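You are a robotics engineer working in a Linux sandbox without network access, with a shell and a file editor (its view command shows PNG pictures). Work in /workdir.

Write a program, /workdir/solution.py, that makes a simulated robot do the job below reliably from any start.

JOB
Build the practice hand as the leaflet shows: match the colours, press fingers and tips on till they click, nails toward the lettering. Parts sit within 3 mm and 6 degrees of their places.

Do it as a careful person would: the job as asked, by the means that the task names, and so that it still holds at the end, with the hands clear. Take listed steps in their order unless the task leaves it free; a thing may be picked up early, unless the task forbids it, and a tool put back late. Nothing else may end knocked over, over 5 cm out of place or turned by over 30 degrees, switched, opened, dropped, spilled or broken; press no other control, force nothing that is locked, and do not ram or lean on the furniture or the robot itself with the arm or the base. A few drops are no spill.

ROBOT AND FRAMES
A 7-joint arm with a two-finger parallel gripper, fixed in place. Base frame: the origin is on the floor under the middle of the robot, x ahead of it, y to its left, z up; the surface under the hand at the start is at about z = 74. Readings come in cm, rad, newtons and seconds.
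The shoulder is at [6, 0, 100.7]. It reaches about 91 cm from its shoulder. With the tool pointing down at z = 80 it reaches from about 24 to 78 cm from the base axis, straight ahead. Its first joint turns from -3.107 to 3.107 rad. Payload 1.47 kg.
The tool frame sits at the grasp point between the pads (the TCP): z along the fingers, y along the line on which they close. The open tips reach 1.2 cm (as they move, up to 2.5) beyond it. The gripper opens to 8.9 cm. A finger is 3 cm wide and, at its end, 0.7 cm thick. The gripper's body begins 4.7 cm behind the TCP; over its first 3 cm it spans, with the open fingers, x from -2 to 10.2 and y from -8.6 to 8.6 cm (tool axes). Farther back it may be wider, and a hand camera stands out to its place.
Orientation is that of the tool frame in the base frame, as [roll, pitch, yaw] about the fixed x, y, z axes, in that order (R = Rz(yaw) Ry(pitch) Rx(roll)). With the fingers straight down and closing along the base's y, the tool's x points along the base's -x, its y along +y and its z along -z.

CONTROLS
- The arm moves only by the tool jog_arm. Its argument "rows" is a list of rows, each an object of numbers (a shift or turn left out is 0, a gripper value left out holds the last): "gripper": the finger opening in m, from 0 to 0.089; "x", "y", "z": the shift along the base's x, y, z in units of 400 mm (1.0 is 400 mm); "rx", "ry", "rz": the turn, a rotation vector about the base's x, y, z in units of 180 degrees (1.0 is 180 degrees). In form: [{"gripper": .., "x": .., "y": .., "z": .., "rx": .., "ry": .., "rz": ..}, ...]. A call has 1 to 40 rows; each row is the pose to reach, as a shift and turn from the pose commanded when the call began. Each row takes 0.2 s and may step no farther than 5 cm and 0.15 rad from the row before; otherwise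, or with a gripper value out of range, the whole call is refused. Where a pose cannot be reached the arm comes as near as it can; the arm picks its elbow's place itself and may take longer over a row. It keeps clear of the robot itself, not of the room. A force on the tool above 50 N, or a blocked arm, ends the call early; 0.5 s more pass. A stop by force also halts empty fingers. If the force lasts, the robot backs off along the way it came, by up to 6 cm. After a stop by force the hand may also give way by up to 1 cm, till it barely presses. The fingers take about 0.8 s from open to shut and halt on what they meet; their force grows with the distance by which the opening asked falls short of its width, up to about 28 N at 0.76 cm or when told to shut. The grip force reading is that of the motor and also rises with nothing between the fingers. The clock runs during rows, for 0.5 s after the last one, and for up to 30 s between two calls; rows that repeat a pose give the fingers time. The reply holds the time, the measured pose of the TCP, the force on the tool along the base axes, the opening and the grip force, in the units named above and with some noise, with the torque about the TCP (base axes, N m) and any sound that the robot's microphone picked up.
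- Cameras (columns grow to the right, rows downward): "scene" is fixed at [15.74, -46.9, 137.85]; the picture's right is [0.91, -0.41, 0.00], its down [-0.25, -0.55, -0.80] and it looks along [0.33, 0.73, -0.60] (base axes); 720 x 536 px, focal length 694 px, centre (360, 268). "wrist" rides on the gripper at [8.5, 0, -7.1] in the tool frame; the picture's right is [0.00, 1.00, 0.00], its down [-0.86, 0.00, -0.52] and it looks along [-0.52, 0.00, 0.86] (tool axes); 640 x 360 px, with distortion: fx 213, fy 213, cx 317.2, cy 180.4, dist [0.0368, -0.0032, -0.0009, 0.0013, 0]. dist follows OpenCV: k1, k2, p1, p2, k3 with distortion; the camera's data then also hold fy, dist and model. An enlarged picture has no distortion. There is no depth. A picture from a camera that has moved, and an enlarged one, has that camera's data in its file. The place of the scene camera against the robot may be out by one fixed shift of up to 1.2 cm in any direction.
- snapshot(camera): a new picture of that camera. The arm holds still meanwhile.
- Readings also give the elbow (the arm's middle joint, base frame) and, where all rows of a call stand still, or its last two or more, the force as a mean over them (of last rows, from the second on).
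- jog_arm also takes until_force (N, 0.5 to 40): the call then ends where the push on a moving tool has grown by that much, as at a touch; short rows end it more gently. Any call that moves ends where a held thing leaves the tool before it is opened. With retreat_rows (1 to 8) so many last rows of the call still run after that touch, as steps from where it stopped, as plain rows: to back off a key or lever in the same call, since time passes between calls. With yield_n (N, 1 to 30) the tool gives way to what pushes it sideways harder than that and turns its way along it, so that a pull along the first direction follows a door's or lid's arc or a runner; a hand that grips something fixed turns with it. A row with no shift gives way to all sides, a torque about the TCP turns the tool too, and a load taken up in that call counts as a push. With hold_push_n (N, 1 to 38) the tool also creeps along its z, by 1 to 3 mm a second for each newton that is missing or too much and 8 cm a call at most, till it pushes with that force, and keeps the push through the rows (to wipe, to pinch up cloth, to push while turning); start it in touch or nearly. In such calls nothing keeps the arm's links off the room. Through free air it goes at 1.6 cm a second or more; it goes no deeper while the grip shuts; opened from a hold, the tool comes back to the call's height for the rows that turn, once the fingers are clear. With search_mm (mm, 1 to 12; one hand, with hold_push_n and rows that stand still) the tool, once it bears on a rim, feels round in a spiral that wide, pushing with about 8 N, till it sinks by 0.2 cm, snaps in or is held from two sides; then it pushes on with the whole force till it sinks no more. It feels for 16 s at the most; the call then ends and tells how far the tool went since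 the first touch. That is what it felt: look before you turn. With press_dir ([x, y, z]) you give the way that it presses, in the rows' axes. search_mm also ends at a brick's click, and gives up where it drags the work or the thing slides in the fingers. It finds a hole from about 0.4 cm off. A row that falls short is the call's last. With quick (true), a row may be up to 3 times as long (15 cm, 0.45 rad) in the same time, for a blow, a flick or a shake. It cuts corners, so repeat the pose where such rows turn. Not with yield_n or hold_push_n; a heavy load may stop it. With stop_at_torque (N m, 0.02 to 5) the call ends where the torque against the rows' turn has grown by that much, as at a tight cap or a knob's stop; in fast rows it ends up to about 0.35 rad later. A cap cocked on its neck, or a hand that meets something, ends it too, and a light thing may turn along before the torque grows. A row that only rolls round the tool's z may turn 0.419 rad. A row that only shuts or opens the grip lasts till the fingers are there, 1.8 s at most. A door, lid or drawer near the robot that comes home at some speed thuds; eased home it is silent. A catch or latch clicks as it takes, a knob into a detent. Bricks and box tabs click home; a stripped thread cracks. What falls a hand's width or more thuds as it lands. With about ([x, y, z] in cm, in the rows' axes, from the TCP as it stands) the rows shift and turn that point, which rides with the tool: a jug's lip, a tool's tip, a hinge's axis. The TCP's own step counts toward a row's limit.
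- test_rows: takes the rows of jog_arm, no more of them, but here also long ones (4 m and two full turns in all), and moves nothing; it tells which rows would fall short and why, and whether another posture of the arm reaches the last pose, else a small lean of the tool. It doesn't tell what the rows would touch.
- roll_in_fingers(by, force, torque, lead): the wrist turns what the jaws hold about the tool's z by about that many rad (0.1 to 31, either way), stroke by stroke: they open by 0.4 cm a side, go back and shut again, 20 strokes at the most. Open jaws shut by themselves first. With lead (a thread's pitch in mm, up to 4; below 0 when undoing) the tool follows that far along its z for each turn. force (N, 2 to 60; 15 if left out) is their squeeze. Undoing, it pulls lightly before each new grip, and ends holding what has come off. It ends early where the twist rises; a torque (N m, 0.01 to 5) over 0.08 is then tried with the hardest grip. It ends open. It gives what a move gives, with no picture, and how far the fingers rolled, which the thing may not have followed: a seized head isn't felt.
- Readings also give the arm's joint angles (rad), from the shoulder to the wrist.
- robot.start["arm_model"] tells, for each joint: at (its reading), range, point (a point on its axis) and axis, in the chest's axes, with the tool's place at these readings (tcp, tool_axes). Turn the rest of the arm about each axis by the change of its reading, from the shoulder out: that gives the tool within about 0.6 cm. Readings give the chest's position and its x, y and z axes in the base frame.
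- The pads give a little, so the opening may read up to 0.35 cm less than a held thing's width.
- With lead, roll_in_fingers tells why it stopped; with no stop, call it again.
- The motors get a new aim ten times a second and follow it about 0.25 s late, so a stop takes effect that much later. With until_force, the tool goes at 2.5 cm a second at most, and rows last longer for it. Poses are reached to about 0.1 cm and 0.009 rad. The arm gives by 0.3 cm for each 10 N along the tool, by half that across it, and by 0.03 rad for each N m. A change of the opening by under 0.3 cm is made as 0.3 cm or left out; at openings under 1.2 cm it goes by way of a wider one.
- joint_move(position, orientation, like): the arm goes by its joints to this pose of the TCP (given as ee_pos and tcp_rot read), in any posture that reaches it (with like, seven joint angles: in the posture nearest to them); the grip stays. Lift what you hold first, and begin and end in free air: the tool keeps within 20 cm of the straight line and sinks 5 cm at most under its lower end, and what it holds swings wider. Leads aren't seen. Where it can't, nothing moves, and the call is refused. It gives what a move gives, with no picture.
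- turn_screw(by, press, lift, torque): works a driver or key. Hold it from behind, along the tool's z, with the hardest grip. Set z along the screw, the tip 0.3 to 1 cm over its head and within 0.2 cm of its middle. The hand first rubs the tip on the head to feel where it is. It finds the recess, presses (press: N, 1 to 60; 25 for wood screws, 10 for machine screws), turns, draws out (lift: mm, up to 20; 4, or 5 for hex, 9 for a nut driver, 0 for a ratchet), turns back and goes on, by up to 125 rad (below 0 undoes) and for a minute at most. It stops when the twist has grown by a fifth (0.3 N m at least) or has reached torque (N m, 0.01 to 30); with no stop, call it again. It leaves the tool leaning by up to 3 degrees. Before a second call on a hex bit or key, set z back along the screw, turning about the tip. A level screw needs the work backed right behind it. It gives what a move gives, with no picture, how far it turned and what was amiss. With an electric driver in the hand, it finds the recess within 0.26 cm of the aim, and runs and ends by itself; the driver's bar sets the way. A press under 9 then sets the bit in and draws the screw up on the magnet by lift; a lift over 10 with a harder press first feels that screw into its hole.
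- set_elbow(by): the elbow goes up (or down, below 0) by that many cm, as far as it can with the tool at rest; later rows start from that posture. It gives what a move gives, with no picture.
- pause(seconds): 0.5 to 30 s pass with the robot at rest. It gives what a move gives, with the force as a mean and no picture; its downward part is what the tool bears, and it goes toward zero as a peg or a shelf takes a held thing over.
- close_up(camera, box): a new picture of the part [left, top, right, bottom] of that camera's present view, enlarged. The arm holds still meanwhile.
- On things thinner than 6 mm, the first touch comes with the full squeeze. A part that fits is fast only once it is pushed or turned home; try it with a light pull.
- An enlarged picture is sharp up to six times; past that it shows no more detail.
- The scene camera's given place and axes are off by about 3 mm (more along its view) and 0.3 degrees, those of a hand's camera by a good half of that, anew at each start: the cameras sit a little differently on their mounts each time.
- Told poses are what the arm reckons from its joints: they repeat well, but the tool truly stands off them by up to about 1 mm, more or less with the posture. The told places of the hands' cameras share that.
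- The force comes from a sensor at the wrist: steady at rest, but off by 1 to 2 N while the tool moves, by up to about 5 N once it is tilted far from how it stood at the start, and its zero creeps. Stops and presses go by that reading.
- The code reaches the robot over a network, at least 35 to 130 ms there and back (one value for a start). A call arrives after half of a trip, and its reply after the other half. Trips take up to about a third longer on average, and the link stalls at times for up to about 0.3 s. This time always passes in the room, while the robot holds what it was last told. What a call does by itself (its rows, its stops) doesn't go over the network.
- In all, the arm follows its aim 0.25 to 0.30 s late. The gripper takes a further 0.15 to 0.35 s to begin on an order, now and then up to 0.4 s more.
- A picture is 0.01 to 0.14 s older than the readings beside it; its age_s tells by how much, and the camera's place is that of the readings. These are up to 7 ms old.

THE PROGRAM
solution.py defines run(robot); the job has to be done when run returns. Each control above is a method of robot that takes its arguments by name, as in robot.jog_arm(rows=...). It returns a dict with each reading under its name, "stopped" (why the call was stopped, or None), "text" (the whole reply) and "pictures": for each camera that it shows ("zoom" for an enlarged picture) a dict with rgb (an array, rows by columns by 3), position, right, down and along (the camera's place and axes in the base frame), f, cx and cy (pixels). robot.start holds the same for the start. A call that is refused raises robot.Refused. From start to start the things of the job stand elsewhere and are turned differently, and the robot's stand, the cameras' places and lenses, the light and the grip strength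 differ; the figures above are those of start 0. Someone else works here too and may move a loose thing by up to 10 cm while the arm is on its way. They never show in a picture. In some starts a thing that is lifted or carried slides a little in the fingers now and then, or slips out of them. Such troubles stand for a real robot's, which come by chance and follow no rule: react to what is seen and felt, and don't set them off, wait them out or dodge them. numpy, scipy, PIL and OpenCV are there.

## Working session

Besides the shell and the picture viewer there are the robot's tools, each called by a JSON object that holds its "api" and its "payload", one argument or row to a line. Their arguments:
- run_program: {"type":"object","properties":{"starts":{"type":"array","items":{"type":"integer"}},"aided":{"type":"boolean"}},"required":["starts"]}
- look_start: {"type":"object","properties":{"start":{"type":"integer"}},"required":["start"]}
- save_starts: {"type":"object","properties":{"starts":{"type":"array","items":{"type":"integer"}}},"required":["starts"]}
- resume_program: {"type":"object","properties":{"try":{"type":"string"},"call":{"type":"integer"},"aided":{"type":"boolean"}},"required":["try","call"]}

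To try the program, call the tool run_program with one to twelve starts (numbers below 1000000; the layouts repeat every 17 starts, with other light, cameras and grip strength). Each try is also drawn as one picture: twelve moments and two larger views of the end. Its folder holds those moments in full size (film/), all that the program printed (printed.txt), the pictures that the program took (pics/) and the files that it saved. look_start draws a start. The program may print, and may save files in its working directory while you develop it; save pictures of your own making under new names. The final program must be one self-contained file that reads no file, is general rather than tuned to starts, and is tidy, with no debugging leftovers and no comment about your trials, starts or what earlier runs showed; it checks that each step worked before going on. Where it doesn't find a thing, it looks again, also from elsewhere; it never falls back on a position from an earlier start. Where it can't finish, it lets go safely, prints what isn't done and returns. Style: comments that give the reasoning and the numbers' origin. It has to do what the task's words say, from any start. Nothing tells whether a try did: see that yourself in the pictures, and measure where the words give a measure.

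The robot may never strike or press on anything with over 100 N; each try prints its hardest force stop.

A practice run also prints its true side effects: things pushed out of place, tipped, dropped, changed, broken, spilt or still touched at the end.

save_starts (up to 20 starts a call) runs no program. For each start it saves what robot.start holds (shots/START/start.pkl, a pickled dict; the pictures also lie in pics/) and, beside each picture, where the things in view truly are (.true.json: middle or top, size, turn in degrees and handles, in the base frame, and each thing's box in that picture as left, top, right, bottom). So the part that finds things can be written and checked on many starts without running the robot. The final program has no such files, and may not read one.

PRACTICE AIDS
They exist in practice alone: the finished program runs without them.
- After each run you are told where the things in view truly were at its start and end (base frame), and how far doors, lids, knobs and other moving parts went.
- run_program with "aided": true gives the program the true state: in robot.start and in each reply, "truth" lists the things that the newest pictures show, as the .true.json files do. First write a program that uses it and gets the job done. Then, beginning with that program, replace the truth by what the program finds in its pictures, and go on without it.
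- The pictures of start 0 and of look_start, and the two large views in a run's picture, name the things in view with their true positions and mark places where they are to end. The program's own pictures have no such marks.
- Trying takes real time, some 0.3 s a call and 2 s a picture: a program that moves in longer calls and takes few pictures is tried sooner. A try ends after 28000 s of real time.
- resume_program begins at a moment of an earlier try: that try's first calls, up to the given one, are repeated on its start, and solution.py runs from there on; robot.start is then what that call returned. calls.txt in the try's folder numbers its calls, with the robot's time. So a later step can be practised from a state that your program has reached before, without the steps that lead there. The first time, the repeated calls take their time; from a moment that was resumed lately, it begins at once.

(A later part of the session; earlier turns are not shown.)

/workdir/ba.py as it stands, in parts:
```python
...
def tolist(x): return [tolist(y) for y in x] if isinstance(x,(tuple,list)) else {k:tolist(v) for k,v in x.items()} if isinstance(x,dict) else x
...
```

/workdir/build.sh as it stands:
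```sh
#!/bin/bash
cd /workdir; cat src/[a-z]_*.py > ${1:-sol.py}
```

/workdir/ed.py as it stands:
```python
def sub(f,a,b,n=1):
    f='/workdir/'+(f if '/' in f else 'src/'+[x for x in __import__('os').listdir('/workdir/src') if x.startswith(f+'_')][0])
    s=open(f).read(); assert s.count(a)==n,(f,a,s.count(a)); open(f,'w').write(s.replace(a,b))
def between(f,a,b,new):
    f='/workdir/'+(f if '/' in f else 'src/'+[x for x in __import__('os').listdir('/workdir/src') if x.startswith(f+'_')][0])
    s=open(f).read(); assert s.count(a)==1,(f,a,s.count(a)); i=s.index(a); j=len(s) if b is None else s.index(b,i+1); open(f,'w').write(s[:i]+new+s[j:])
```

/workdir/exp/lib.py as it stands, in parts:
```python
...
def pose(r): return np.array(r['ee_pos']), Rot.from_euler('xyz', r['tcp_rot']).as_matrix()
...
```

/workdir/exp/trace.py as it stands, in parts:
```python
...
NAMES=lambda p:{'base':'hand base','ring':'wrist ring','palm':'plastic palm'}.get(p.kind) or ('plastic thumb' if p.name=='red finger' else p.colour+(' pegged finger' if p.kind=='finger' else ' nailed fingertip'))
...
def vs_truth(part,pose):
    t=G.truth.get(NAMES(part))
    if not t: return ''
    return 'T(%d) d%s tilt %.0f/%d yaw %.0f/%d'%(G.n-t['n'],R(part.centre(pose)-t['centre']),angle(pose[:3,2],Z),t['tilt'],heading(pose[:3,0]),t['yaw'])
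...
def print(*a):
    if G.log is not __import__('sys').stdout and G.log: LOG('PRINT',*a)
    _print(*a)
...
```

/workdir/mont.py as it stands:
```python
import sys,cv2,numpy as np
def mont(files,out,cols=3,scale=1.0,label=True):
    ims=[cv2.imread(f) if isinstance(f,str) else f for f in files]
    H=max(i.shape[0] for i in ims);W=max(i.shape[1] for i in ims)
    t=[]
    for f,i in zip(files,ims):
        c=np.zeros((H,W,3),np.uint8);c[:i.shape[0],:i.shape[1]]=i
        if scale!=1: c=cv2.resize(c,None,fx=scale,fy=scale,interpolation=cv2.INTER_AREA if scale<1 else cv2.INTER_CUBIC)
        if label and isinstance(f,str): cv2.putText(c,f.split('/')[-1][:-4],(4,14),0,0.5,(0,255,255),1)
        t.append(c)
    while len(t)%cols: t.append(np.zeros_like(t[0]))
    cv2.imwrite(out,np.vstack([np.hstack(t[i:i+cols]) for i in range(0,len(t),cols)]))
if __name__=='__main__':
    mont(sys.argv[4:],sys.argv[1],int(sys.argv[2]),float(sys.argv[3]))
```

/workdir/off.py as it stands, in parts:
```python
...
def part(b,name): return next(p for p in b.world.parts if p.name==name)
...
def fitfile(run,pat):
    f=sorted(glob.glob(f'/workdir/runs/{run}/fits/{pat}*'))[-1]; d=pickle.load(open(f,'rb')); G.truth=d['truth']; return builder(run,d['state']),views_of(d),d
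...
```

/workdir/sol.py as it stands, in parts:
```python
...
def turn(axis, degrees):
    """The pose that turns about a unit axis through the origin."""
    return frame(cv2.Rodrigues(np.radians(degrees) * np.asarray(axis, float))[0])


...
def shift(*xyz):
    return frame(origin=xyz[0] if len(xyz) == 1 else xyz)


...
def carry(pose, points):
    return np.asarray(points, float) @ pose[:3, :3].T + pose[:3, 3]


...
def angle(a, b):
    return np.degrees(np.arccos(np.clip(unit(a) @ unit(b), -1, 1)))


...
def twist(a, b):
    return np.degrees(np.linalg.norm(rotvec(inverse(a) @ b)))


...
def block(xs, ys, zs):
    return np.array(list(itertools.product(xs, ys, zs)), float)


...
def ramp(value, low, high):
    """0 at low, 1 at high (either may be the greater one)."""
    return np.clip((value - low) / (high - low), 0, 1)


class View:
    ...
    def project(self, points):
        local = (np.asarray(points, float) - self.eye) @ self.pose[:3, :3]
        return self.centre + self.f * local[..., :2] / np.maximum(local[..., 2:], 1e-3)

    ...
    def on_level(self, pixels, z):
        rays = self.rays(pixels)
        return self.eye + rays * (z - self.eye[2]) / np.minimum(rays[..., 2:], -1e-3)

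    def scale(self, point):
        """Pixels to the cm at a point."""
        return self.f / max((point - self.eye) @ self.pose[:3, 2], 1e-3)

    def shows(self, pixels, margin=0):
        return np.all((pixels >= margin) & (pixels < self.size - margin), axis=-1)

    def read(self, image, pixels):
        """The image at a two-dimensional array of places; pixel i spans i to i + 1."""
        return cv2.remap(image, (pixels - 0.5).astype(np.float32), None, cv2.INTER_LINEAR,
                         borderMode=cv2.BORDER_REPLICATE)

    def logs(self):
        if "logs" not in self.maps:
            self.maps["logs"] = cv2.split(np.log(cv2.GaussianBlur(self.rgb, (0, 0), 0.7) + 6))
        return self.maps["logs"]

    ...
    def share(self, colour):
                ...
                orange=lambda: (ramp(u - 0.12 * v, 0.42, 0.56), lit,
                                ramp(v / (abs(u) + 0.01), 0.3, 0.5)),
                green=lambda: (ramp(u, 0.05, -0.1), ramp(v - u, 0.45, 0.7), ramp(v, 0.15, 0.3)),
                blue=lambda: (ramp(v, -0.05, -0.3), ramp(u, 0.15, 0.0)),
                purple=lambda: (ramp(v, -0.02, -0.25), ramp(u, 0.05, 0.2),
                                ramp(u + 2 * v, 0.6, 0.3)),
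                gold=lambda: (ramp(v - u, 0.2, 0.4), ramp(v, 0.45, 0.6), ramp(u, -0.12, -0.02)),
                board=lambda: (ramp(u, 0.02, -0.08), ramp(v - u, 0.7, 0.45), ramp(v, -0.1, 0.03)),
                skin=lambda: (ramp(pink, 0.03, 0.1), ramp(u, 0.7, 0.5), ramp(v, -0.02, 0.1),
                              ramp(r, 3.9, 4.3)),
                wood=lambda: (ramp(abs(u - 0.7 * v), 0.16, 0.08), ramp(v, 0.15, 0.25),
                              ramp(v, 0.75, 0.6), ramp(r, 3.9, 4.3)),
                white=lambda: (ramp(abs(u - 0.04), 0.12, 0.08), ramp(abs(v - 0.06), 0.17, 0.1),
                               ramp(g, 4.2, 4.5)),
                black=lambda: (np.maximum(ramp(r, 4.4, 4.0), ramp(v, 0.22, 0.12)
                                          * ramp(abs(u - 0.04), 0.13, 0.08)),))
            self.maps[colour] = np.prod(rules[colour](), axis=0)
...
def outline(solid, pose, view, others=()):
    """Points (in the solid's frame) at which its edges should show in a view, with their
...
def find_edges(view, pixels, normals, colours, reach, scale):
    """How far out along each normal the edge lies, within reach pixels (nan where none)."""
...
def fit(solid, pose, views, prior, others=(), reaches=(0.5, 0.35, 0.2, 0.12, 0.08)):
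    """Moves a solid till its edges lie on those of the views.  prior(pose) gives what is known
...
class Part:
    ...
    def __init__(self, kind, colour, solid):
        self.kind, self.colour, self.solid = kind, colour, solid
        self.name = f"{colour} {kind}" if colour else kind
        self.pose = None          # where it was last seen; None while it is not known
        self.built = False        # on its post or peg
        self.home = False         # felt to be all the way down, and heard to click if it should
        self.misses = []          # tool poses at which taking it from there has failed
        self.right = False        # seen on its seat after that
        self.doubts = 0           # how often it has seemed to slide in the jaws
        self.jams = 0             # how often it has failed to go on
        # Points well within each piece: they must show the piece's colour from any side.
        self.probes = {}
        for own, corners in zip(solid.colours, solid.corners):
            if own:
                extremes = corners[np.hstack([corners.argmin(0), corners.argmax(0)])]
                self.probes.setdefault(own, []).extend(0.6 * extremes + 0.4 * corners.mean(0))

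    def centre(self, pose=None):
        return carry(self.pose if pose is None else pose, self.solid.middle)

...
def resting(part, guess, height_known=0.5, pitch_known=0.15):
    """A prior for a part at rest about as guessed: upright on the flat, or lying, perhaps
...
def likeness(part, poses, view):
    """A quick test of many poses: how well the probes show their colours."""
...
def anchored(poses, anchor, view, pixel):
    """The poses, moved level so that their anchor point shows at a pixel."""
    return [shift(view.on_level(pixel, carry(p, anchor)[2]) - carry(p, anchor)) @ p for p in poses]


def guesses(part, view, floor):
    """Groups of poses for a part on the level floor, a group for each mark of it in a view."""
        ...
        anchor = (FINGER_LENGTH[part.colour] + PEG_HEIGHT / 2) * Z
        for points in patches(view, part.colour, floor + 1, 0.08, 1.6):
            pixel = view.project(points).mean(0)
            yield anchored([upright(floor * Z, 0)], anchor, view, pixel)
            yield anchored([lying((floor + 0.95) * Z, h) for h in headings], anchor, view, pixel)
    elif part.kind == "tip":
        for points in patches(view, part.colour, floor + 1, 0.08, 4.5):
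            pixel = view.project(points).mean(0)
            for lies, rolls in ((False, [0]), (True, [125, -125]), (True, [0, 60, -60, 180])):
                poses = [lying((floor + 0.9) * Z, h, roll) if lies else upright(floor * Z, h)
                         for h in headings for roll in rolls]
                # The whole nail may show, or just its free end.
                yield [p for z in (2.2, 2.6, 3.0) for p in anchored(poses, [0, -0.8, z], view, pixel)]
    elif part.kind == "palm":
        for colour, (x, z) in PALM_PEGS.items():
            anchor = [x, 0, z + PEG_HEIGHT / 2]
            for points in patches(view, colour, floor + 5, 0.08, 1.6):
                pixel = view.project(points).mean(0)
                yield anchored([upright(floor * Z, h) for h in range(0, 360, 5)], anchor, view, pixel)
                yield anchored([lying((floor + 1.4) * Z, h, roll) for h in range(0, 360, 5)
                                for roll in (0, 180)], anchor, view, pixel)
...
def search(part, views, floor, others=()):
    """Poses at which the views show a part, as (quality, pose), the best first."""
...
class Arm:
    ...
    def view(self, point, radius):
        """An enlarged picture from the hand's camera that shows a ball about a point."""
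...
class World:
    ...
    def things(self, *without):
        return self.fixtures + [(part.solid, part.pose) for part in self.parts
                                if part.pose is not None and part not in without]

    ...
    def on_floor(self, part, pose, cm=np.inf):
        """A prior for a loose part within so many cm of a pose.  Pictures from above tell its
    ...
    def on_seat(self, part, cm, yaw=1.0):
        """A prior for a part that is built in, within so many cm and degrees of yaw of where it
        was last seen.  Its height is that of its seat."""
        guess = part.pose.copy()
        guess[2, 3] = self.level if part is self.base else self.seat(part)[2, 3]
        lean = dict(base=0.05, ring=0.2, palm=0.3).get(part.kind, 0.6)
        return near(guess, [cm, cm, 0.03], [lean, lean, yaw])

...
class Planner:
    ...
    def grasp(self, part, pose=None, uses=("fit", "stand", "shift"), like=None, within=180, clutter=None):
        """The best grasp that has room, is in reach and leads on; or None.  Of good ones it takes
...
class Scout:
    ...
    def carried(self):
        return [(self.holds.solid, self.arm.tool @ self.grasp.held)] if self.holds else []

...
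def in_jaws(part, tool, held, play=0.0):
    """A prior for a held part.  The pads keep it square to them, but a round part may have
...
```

View /workdir/view/a.png

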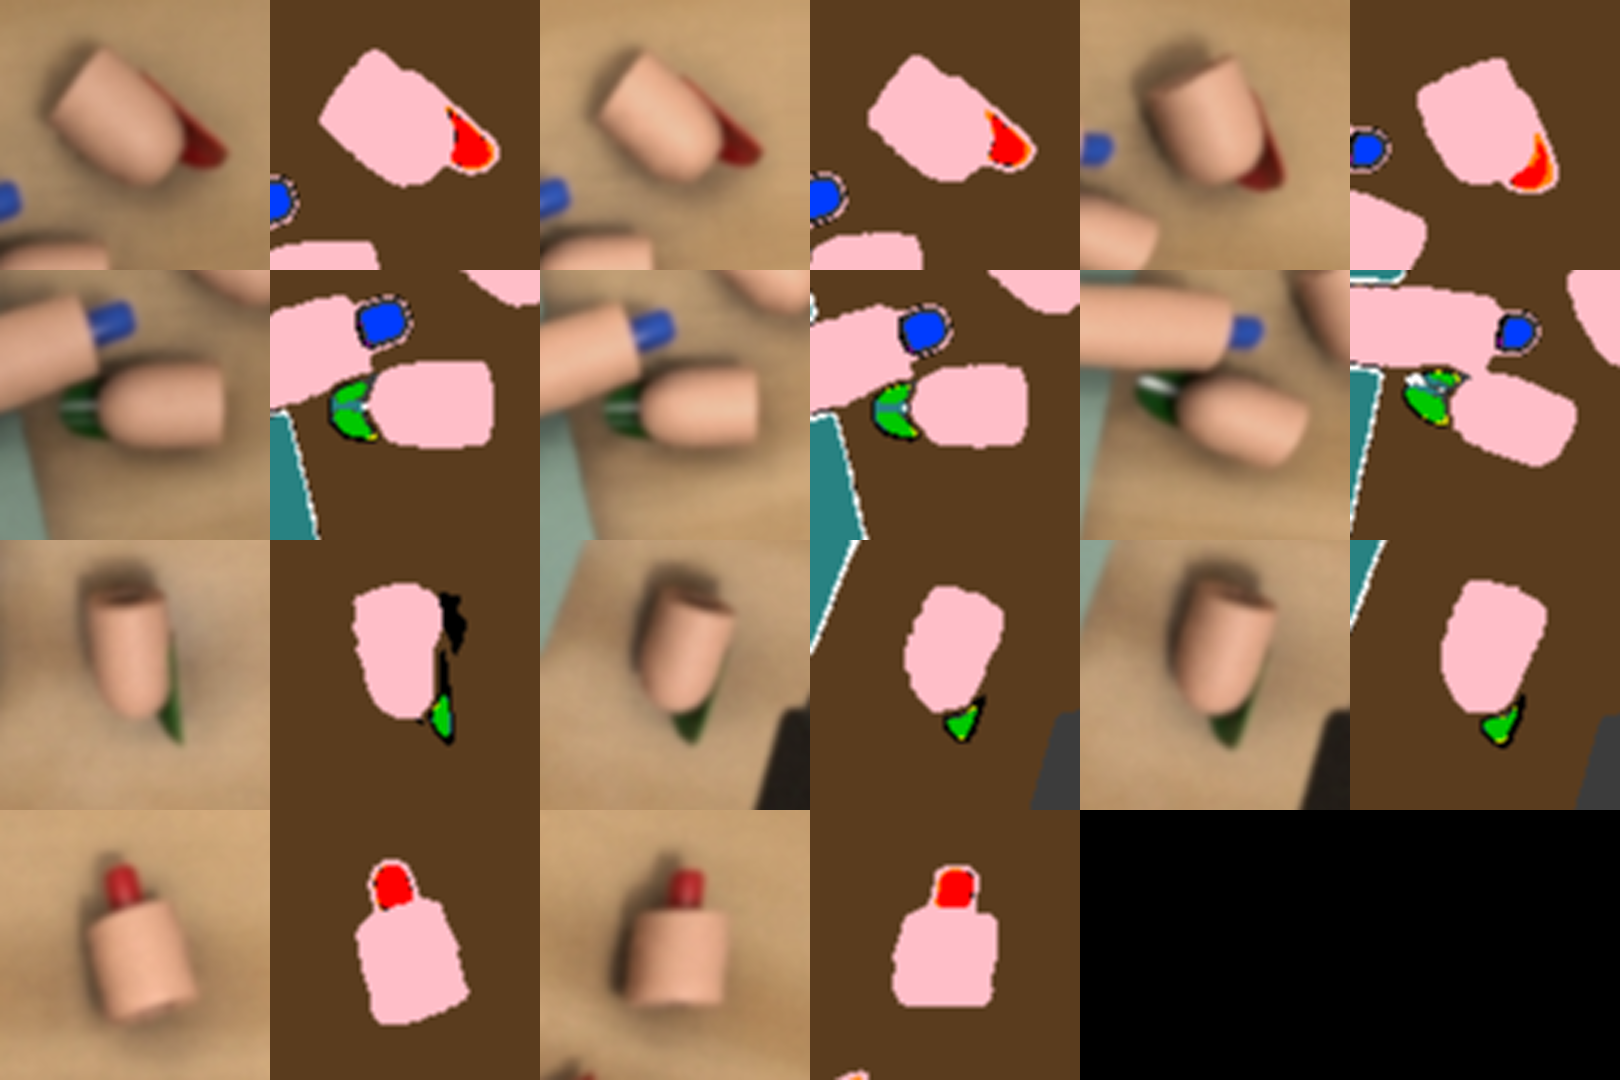

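View /workdir/view/b.png

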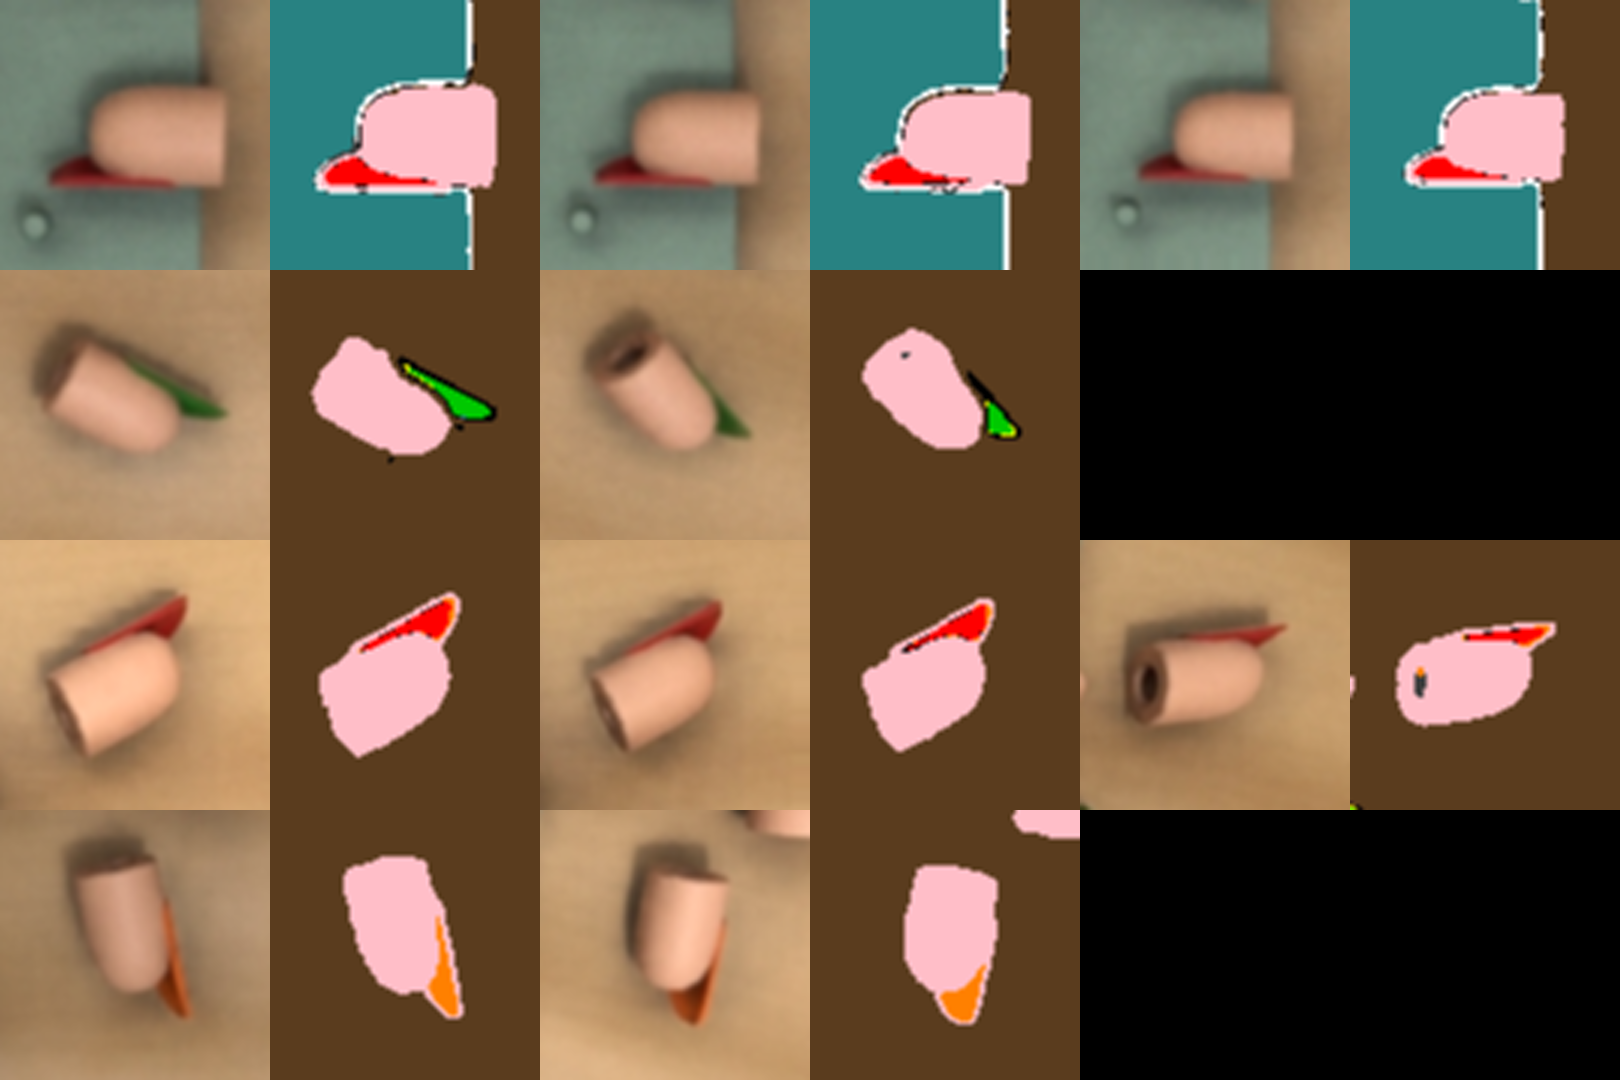

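```bash
cd /workdir; cat > /tmp/a.py <<'E'
from off import *
rows=[]
for run,name in [('024_start113','red tip'),('024_start113','green tip'),('023_start109','green tip'),('023_start109','red finger'),('023_start110','red tip'),('023_start110','green tip'),('024_start112','red tip'),('023_start106','orange tip')]:
    b,views,d=fitfile(run,'*survey')
    p=part(b,name); c=np.array(d['truth'][NAMES(p)]['centre'])
    tiles=views[:17]; others=b.world.things(p)
    res=[]
    for roll in range(0,360,45):
        P=p.pose@turn(Z,roll); P=shift(c-p.centre(P))@P
        P,q=fit(p.solid,P,tiles,resting(p,P),others); res.append((q,P))
    res.sort(key=lambda t:-t[0]); q,P=res[0]
    print(run,name,[round(r[0],2) for r in res],'roll',np.degrees(np.arctan2(P[2,0],-P[2,1])).round(),vs_truth(p,P))
    ims=[]
    for v in tiles:
        px=v.project(c)
        if v.shows(px,35):
            x,y=px.astype(int)
            print('    lik',likeness(p,[P],v), 'q1',fit(p.solid,P,[v],resting(p,P),others,reaches=(0.08,))[1], 'guesses',[(round(float(likeness(p,g,v).max()),2),round(angle(g[likeness(p,g,v).argmax()][:3,2],P[:3,2]))) for g in guesses(p,v,74.4) if np.linalg.norm(g[0][:3,3]-c)<5])
            im=np.clip(v.rgb[:,:,::-1],0,255).astype(np.uint8)
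            im=cv2.resize(im[y-35:y+35,x-35:x+35],None,fx=4,fy=4,interpolation=cv2.INTER_CUBIC)
            pts,n,cols=outline(p.solid,P,v,others); pix=v.project(carry(P,pts))
            off=find_edges(v,pix,n,cols,2.0,v.scale(c))
            for u,o in zip(pix,off): cv2.circle(im,tuple(((u-[x-35,y-35])*4).astype(int)),2,(0,255,0) if abs(o)<1.5 else (0,0,255) if np.isfinite(o) else (255,0,0),-1)
            ims.append(im)
    ims=(ims+[np.zeros((280,280,3),np.uint8)]*3)[:3]
    rows.append(np.hstack(ims))
cv2.imwrite('view/a.png',np.hstack([np.vstack(rows[:4]),np.vstack(rows[4:])]))
E
python3 -c "exec(open('/tmp/a.py').read())"
```

```text
024_start113 red tip [0.65, 0.59, 0.47, 0.46, 0.42, 0.37, 0.33, 0.29] roll 103.0 T(-106) d[-0.20 -0.02 0.15] tilt 92/93 yaw -59/-62
    lik [0.9] q1 0.6900018222370635 guesses [(0.84, 92), (0.87, 35), (0.88, 20)]
    lik [0.89] q1 0.7000712264804505 guesses [(0.84, 92), (0.88, 35), (0.87, 35)]
    lik [0.84] q1 0.5743127290517306 guesses [(0.8, 92), (0.88, 35), (0.85, 20)]
024_start113 green tip [0.71, 0.57, 0.56, 0.55, 0.45, 0.42, 0.37, 0.37] roll -173.0 T(-106) d[-0.09 -0.11 0.01] tilt 92/90 yaw 168/169
    lik [0.83] q1 0.7904101161331262 guesses [(0.77, 92), (0.89, 102), (0.86, 27), (0.8, 92), (0.86, 18), (0.88, 132)]
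    lik [0.83] q1 0.8082475525178281 guesses [(0.73, 92), (0.89, 102), (0.86, 27), (0.79, 92), (0.86, 18), (0.88, 132)]
    lik [0.78] q1 0.5930885213847881 guesses [(0.41, 92), (0.86, 147), (0.87, 87), (0.66, 92), (0.83, 33), (0.87, 132)]
023_start109 green tip [0.58, 0.46, 0.42, 0.41, 0.37, 0.36, 0.28, 0.28] roll 126.0 T(-120) d[0.06 0.20 0.20] tilt 92/92 yaw -39/-48
    lik [0.8] q1 0.5625911173601468 guesses [(0.78, 92), (0.78, 7), (0.8, 37)]
    lik [0.8] q1 0.5590730148023941 guesses [(0.82, 92), (0.84, 52), (0.83, 37)]
    lik [0.81] q1 0.5869847593777071 guesses [(0.83, 92), (0.85, 52), (0.84, 22)]
023_start109 red finger [0.58, 0.58, 0.58, 0.58, 0.58, 0.58, 0.58, 0.58] roll 12.0 T(-120) d[-0.04 0.17 0.30] tilt 89/94 yaw -34/59
    lik [0.99] q1 0.6357493059581761 guesses [(0.67, 89), (1.0, 3)]
    lik [0.93] q1 0.7694391231196388 guesses [(0.54, 89), (1.0, 3)]
023_start110 red tip [0.84, 0.76, 0.73, 0.61, 0.57, 0.56, 0.36, 0.32] roll 101.0 T(-76) d[-0.01 -0.06 -0.11] tilt 93/93 yaw -154/-147
    lik [0.92] q1 0.8960955234378456 guesses [(0.83, 93), (0.87, 49), (0.88, 49)]
    lik [0.91] q1 0.8337337447233475 guesses [(0.83, 93), (0.87, 49), (0.88, 49)]
    lik [0.9] q1 0.8394296587495081 guesses [(0.84, 93), (0.87, 49), (0.87, 49)]
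    lik [0.89] q1 0.8090157215747629 guesses [(0.84, 93), (0.88, 34), (0.87, 49)]
    lik [0.92] q1 0.850217884251353 guesses [(0.64, 93), (0.87, 49), (0.87, 49)]
    lik [0.93] q1 0.9165124375000991 guesses [(0.65, 93), (0.87, 34), (0.87, 49)]
023_start110 green tip [0.54, 0.54, 0.53, 0.5, 0.46, 0.45, 0.33, 0.29] roll 116.0 T(-76) d[-0.14 0.25 0.06] tilt 89/92 yaw 14/8
    lik [0.83] q1 0.5007738907776678 guesses [(0.9, 89), (0.83, 19), (0.81, 19)]
    lik [0.8] q1 0.5293130755986712 guesses [(0.78, 89), (0.81, 19), (0.85, 49)]
024_start112 red tip [0.83, 0.81, 0.71, 0.65, 0.55, 0.54, 0.41, 0.38] roll 104.0 T(-49) d[-0.05 0.03 0.02] tilt 93/93 yaw 10/12
    lik [0.93] q1 0.8345229603962802 guesses [(0.9, 93), (0.88, 55), (0.87, 55)]
    lik [0.9] q1 0.8794740008362191 guesses [(0.91, 93), (0.88, 55), (0.87, 40)]
    lik [0.85] q1 0.7622226291557167 guesses [(0.82, 93), (0.87, 55), (0.86, 55)]
023_start106 orange tip [0.66, 0.52, 0.51, 0.49, 0.42, 0.37, 0.3, 0.23] roll 102.0 T(-62) d[-0.12 0.05 0.02] tilt 86/92 yaw -16/-42
    lik [0.92] q1 0.745791811213968 guesses [(0.93, 86), (0.87, 33), (0.9, 4)]
    lik [0.9] q1 0.5660254037844386 guesses [(0.9, 86), (0.89, 48), (0.93, 13)]
```

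View /workdir/view/a.png

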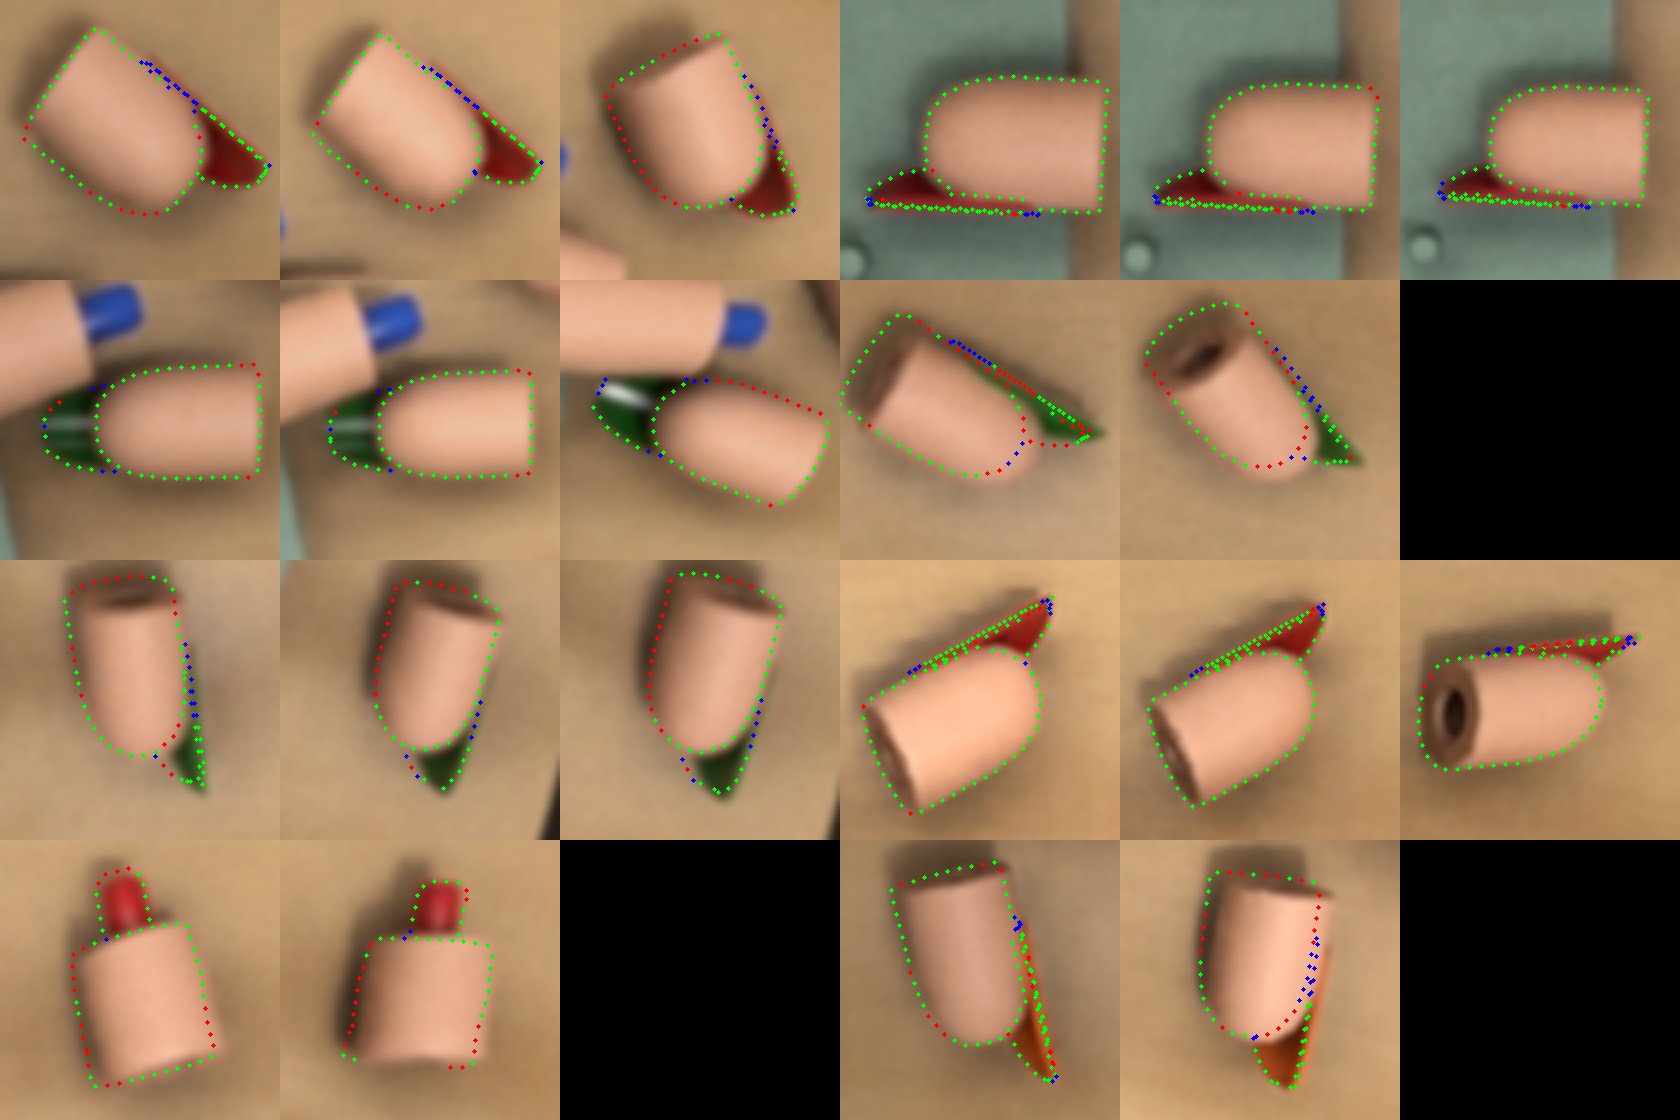

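```bash
cd /workdir; cat > /tmp/a.py <<'E'
from off import *
rows=[]
for run,name in [('024_start113','red tip'),('023_start109','green tip'),('023_start109','red finger'),('023_start110','green tip'),('023_start106','orange tip')]:
    b,views,d=fitfile(run,'*survey')
    p=part(b,name); c=np.array(d['truth'][NAMES(p)]['centre'])
    v=[v for v in views[:17] if v.shows(v.project(c),40)][1]
    x,y=v.project(c).astype(int)
    r,g,bb=v.logs(); u=r-g; w=g-bb
    crop=lambda im:cv2.resize(im[y-38:y+38,x-38:x+38],None,fx=4,fy=4,interpolation=cv2.INTER_NEAREST)
    cm=lambda a,lo,hi:cv2.applyColorMap(np.clip((a-lo)/(hi-lo)*255,0,255).astype(np.uint8),cv2.COLORMAP_TURBO)
    rows.append(np.hstack([crop(np.clip(v.rgb[:,:,::-1],0,255).astype(np.uint8)),crop(cm(u-0.7*w,-0.1,0.25)),crop(cm(u,0.1,0.5)),crop(cm(w,0.1,0.5)),crop(cm(r,4,5.6))]))
cv2.imwrite('view/a.png',np.vstack(rows+[cv2.applyColorMap(np.tile(np.linspace(0,255,1520).astype(np.uint8),(20,1)),cv2.COLORMAP_TURBO)]))
E
python3 -c "exec(open('/tmp/a.py').read())"
```

```text
(no output)
```

View /workdir/view/a.png

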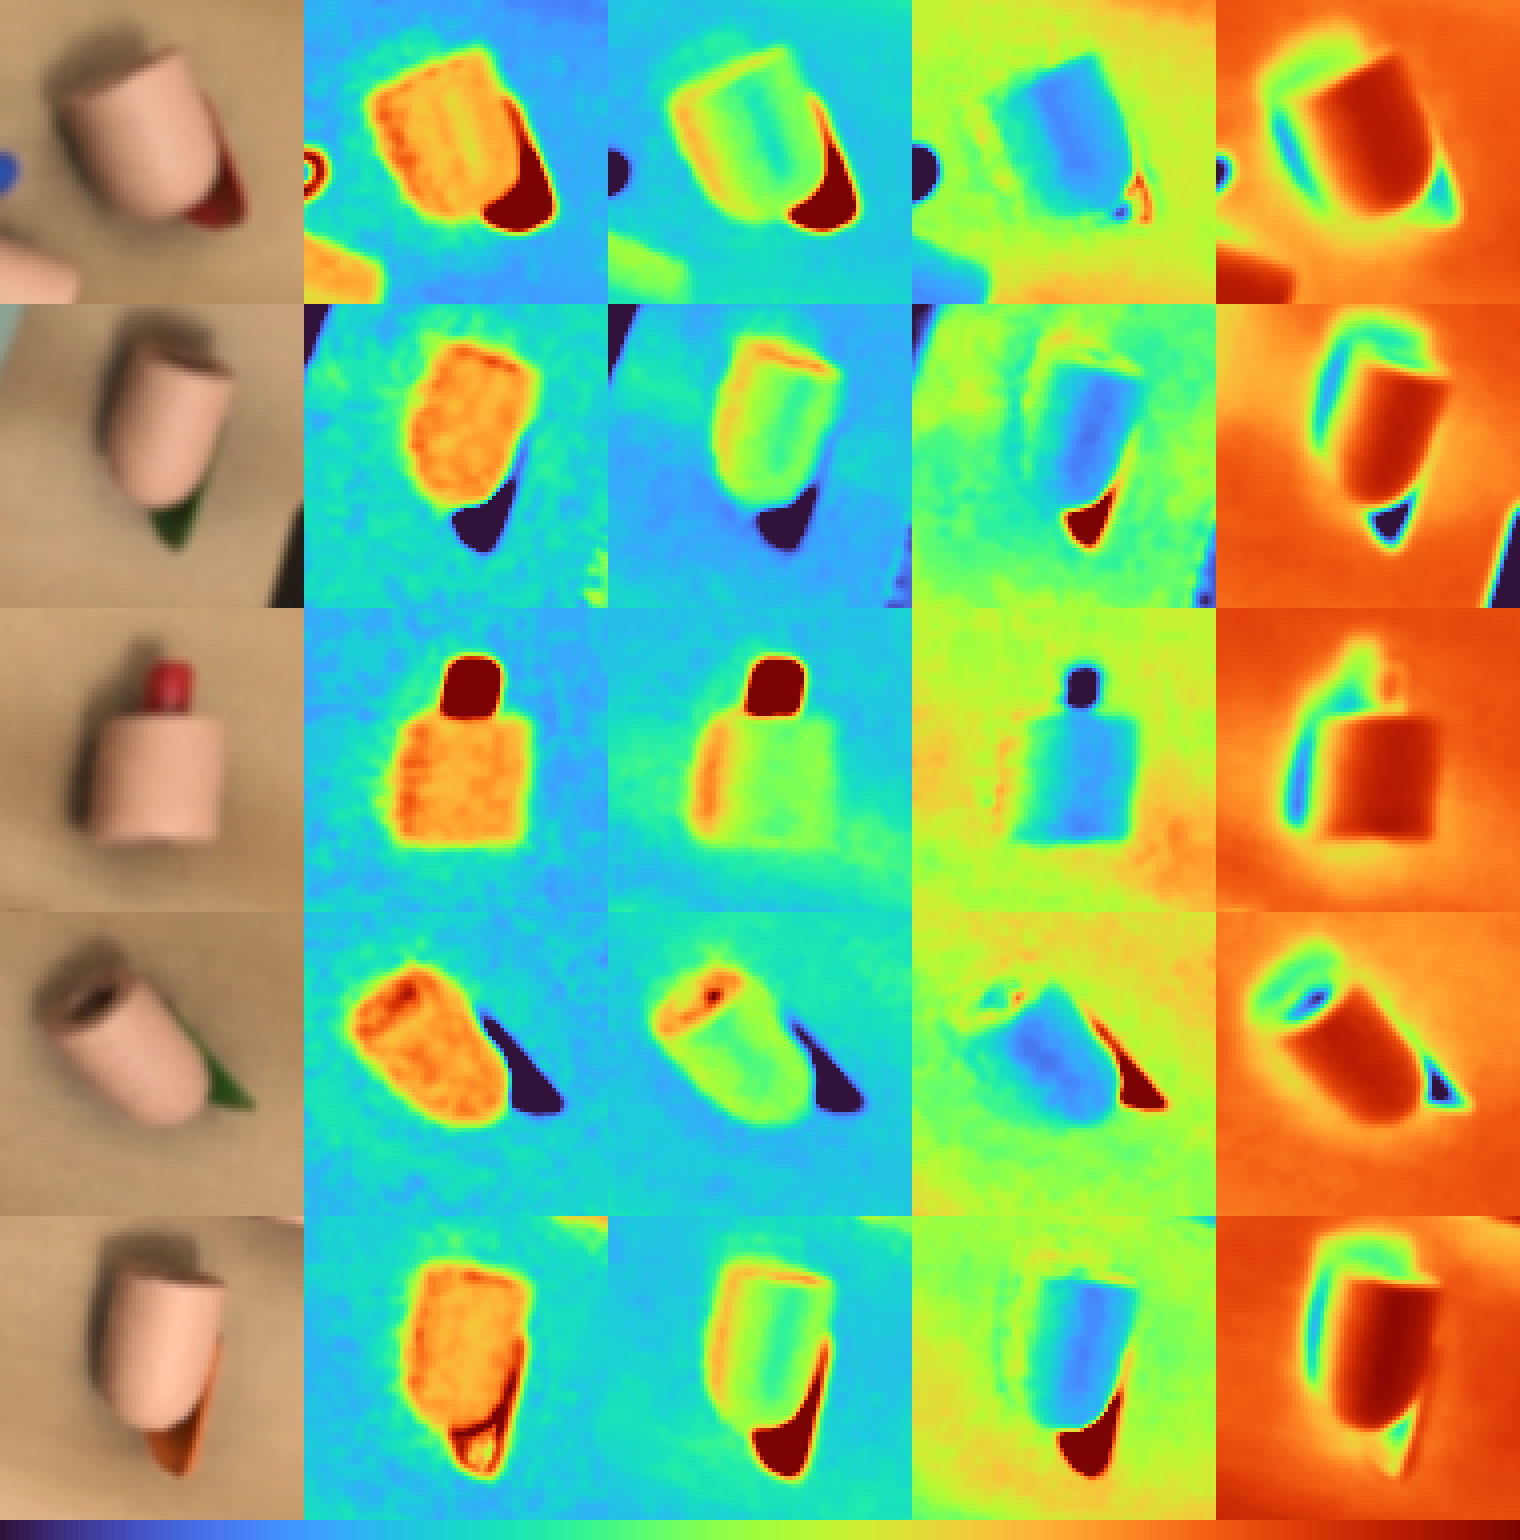

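```bash
cd /workdir; cat > bench_a.py <<'E'
# survey recognition bench
exec(open('/workdir/off.py').read())
from multiprocessing import Pool
cv2.setNumThreads(1)
def TRACE(*a,**k): pass
def one(run):
    b,views,d=fitfile(run,'*survey'); w=b.world; tiles=views[:17]
    ref={p:p.pose for p in w.parts}
    for p in w.parts[1:]: p.pose=None
    out=[]; t=time.process_time()
    for p in sorted(w.parts[1:],key=lambda p:p.kind=='tip'):
        f=search(p,tiles,74.4,w.things(p))
        c=np.array(d['truth'][NAMES(p)]['centre'])
        def ok(P): return np.linalg.norm((p.centre(P)-c)[:2])<0.8 and (p.kind=='ring' or angle(P[:3,2],ref[p][:3,2])<25) and (p.kind!='tip' or angle(P[:3,0],ref[p][:3,0])<50)
        good=max([q for q,P in f if ok(P)],default=0); bad=max([q for q,P in f if not ok(P)],default=0)
        e=p.centre(f[0][1])-c if f else np.zeros(3)
        out.append((run,p.name,good,bad,e)); p.pose=ref[p]
    return out,time.process_time()-t
if __name__=='__main__':
    runs=[r.split('/')[-3] for r in sorted(glob.glob('/workdir/runs/02[134]*/fits/*survey*'))]
    with Pool(2) as P: res=P.map(one,runs,1)
    rows=[r for o,t in res for r in o]
    for r in rows:
        if r[2]<0.68 or r[3]>r[2]-0.1: print(r[0],r[1],'%.2f %.2f'%r[2:4],r[4])
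    for k in ('finger','tip','ring','palm'):
        g=np.array([r[2] for r in rows if k in r[1]]); bb=np.array([r[3] for r in rows if k in r[1]]); e=np.array([r[4] for r in rows if k in r[1] and r[2]>r[3]])
        print(k,'good pct',np.percentile(g,[0,5,20,50]),'bad pct',np.percentile(bb,[50,80,95,100]),'err rms',np.sqrt((e**2).mean(0)).round(3))
    print('cpu',np.mean([t for o,t in res]))
E
export OMP_NUM_THREADS=1 OPENBLAS_NUM_THREADS=1; time python3 bench_a.py
```

```text
021_start13 red tip 0.61 0.38 [-0.13  0.14  0.4 ]
021_start13 green tip 0.68 0.53 [-0.01  0.03  0.05]
021_start4 orange tip 0.52 0.46 [-0.22 -0.14  0.27]
023_start105 red tip 0.79 0.74 [ 0.12 -0.01 -0.04]
023_start106 orange tip 0.63 0.34 [-0.18  0.06  0.02]
023_start107 orange tip 0.66 0.39 [ 0.2  -0.1  -0.26]
023_start109 red finger 0.64 0.37 [-0.11  0.2   0.47]
023_start109 green tip 0.44 0.35 [0.05 0.22 0.19]
023_start110 red tip 0.00 0.37 [-0.37  0.35 -0.01]
023_start110 green tip 0.54 0.47 [-0.14  0.29  0.18]
023_start110 purple tip 0.67 0.35 [-0.06 -0.15  0.19]
024_start111 purple tip 0.57 0.00 [-0.21 -0.16  0.3 ]
024_start112 red tip 0.00 0.42 [-0.07  0.09  0.38]
024_start113 red tip 0.00 0.34 [ 0.3  -0.22 -0.18]
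024_start113 green tip 0.00 0.43 [-0.09 -0.18 -0.13]
024_start114 green tip 0.62 0.35 [-0.09  0.01 -0.1 ]
024_start115 red tip 0.54 0.36 [-0.29 -0.01  0.08]
024_start115 green tip 0.70 0.72 [-0.08 -0.22 -0.12]
024_start116 red finger 0.65 0.59 [-0.08  0.2  -0.13]
finger good pct [0.64 0.73 0.85 0.91] bad pct [0.35 0.43 0.53 0.61] err rms [0.13 0.1  0.19]
tip good pct [0.   0.53 0.72 0.79] bad pct [0.41 0.54 0.69 0.75] err rms [0.13 0.11 0.19]
ring good pct [0.72 0.79 0.92 0.97] bad pct [0.   0.   0.42 0.48] err rms [0.11 0.12 0.16]
palm good pct [0.74 0.85 0.94 0.96] bad pct [0. 0. 0. 0.] err rms [0.09 0.11 0.1 ]
cpu 6.171051958095236
real	1m10.043s
user	2m12.292s
sys	0m0.674s
```

```bash
cd /workdir; cp -r src src_bak3; cat > /tmp/e.py <<'E'
from ed import *
sub('d','''        # Points well within each piece: they must show the piece's colour from any side.
        self.probes = {}
        for own, corners in zip(solid.colours, solid.corners):
            if own:
                extremes = corners[np.hstack([corners.argmin(0), corners.argmax(0)])]
                self.probes.setdefault(own, []).extend(0.6 * extremes + 0.4 * corners.mean(0))
''','''        # Points just within each piece: they must show the piece's colour from any side.
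        self.probes = {}
        for own, corners in zip(solid.colours, solid.corners):
            if own:
                extremes = corners[np.unique(np.argmax(block(*[(-1, 0, 1)] * 3) @ corners.T, axis=1))]
                self.probes.setdefault(own, []).extend(0.85 * extremes + 0.15 * corners.mean(0))
''')
sub('d','''    return [shift(view.on_level(pixel, carry(p, anchor)[2]) - carry(p, anchor)) @ p for p in poses]
''','''    poses = np.array(poses)
    anchors = poses[:, :3] @ np.append(anchor, 1)
    poses[:, :3, 3] += view.on_level(pixel, anchors[:, 2:]) - anchors
    return poses
''')
sub('d','''((False, [0]), (True, [125, -125]), (True, [0, 60, -60, 180])):''','''((False, [0]), (True, [75, 105, 135]), (True, [-75, -105, -135]),
                                (True, [0, 40, -40, 180])):''')
sub('d','''for z in (2.2, 2.6, 3.0) for p''','''for z in (2.2, 2.5, 2.8, 3.1) for p''')
E
python3 /tmp/e.py 2>&1 || (cd /workdir; PYTHONPATH=/workdir python3 /tmp/e.py); ./build.sh; export OMP_NUM_THREADS=1 OPENBLAS_NUM_THREADS=1; time python3 bench_a.py
```

```text
021_start13 red tip 0.59 0.34 [-0.19  0.2   0.57]
021_start4 orange tip 0.65 0.40 [-0.05 -0.2  -0.01]
021_start4 purple tip 0.81 0.73 [-0.2  -0.1   0.15]
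023_start106 blue tip 0.73 0.64 [ 0.04 -0.02  0.19]
023_start106 purple tip 0.76 0.69 [-0.22  0.05  0.25]
023_start109 red finger 0.65 0.37 [-0.08  0.18  0.41]
023_start109 green tip 0.45 0.33 [0.05 0.22 0.2 ]
023_start110 green tip 0.57 0.47 [-0.13  0.29 -0.02]
024_start111 purple tip 0.57 0.28 [-0.22 -0.16  0.3 ]
024_start112 green tip 0.68 0.52 [-0.03  0.13  0.15]
024_start113 red tip 0.66 0.66 [-0.22 -0.01  0.24]
024_start114 green tip 0.63 0.33 [-0.09  0.02 -0.08]
024_start115 blue finger 0.66 0.00 [-0.15 -0.22 -0.03]
finger good pct [0.65 0.73 0.84 0.91] bad pct [0.24 0.47 0.55 0.62] err rms [0.12 0.1  0.18]
tip good pct [0.45 0.66 0.73 0.81] bad pct [0.42 0.54 0.67 0.77] err rms [0.13 0.11 0.19]
ring good pct [0.79 0.81 0.92 0.97] bad pct [0.   0.27 0.42 0.5 ] err rms [0.12 0.12 0.15]
palm good pct [0.74 0.85 0.94 0.96] bad pct [0. 0. 0. 0.] err rms [0.09 0.11 0.1 ]
cpu 6.505893406904763
real	1m13.394s
user	2m19.267s
sys	0m0.723s
```

```bash
cd /workdir; ls runs/019_start9/fits | wc -l; ls runs/021_start*/fits | wc -l; cat > bench_b.py <<'E'
# close-view refit bench
exec(open('/workdir/off.py').read())
from multiprocessing import Pool
cv2.setNumThreads(1)
def TRACE(*a,**k): pass
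def one(f):
    run=f.split('/')[-3]; b,views,d=fitfile(run,os.path.basename(f)); w=b.world
    p=part(b,d['name']); P0=d['pose']; t=d['truth'].get(NAMES(p))
    if not t or t['n']!=d['state']['n'] or np.linalg.norm(p.centre(P0)-t['centre'])>0.6: return None
    rng=np.random.default_rng(d['state']['n']); P=shift(*rng.normal(0,0.1,2),0)@P0
    if '_h_' in f:
        views[0].shaded=0.5; P=b.arm.tool@b.grasp.held
        P,q=fit(p.solid,P,views,in_jaws(p,b.arm.tool,b.grasp.held),reaches=(0.25,0.2,0.12,0.1,0.08)); kind='held'
    else:
        p.pose=P
        P,q=fit(p.solid,P,views,w.on_seat(p,0.15) if p.built else w.on_floor(p,P),w.things(p)+b.carried()); kind='built' if p.built else 'loose'
    return run,os.path.basename(f),kind+' '+p.kind,q,p.centre(P)-t['centre'],p.centre(P)-p.centre(P0),twist(P,P0) if p.kind!='finger' else angle(P[:3,2],P0[:3,2])
if __name__=='__main__':
    fs=[f for f in sorted(glob.glob('/workdir/runs/%s*/fits/*_[ch]_*'%(sys.argv[1] if len(sys.argv)>1 else '0[12][19]'))) if int(f.split('/')[-3][:3])>=19]
    with Pool(2) as P: rows=[r for r in P.map(one,fs,4) if r]
    pickle.dump(rows,open('/tmp/bench_b.pkl','wb'))
    for k in sorted({r[2] for r in rows}):
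        R_=[r for r in rows if r[2]==k]
        print('%-13s n %3d q'%(k,len(R_)),np.percentile([r[3] for r in R_],[0,10,50]),'err',np.sqrt(np.mean([r[4]**2 for r in R_],0)).round(3).tolist(),'chg',np.sqrt(np.mean([r[5]**2 for r in R_],0)).round(3).tolist(),'tw %.1f'%np.sqrt(np.mean([r[6]**2 for r in R_])))
E
export OMP_NUM_THREADS=1 OPENBLAS_NUM_THREADS=1; time python3 bench_b.py
```

```text
129
620
built base    n  10 q [0.95 0.95 1.  ] err [0.042, 0.069, 0.035] chg [0.007, 0.007, 0.002] tw 0.1
built finger  n  59 q [0.74 0.92 1.  ] err [0.039, 0.033, 0.083] chg [0.007, 0.006, 0.003] tw 0.3
built palm    n  18 q [0.57 0.65 0.87] err [0.054, 0.061, 0.026] chg [0.036, 0.025, 0.005] tw 0.1
built ring    n   6 q [0.32 0.56 0.92] err [0.136, 0.132, 0.047] chg [0.11, 0.116, 0.013] tw 0.2
built tip     n  39 q [0.42 0.66 0.84] err [0.117, 0.16, 0.11] chg [0.064, 0.057, 0.009] tw 0.6
held finger   n 138 q [0.82 0.93 0.97] err [0.042, 0.074, 0.054] chg [0.002, 0.001, 0.001] tw 0.1
held palm     n  14 q [0.86 0.88 0.92] err [0.056, 0.056, 0.065] chg [0.001, 0.001, 0.0] tw 0.0
held ring     n  10 q [0.83 0.91 0.98] err [0.062, 0.034, 0.051] chg [0.002, 0.001, 0.001] tw 0.0
held tip      n  99 q [0.51 0.91 0.95] err [0.056, 0.047, 0.047] chg [0.001, 0.001, 0.001] tw 0.1
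loose finger  n 211 q [0.68 0.85 0.99] err [0.066, 0.069, 0.034] chg [0.036, 0.021, 0.055] tw 1.4
loose ring    n  55 q [0.68 1.   1.  ] err [0.053, 0.065, 0.044] chg [0.032, 0.008, 0.023] tw 0.5
loose tip     n 208 q [0.3  0.66 0.89] err [0.091, 0.093, 0.108] chg [0.039, 0.035, 0.091] tw 3.1
real	0m26.746s
user	0m50.275s
sys	0m1.645s
```

```bash
cd /workdir; export OMP_NUM_THREADS=1 OPENBLAS_NUM_THREADS=1 PYTHONPATH=/workdir; cat > /tmp/e.py <<'E'
from ed import *
sub('c','''ramp(pink, 0.03, 0.1)''','''ramp(pink, 0.05, 0.11)''')
E
python3 /tmp/e.py; ./build.sh; python3 bench_b.py;  python3 bench_a.py
```

```text
Traceback (most recent call last):
  File "/workdir/bench_b.py", line 2, in <module>
    exec(open('/workdir/off.py').read())
    ~~~~^^^^^^^^^^^^^^^^^^^^^^^^^^^^^^^^
  File "<string>", line 4, in <module>
  File "sol+trace", line 9, in <module>
    if not t or t['n']!=d['state']['n'] or np.linalg.norm(p.centre(P0)-t['centre'])>0.6: return None
    ^^^^^^
ModuleNotFoundError: No module named 'cv2'
Traceback (most recent call last):
  File "/workdir/bench_a.py", line 2, in <module>
    exec(open('/workdir/off.py').read())
    ~~~~^^^^^^^^^^^^^^^^^^^^^^^^^^^^^^^^
  File "<string>", line 4, in <module>
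  File "sol+trace", line 9, in <module>
    for p in w.parts[1:]: p.pose=None
    ^^^^^^
ModuleNotFoundError: No module named 'cv2'
```

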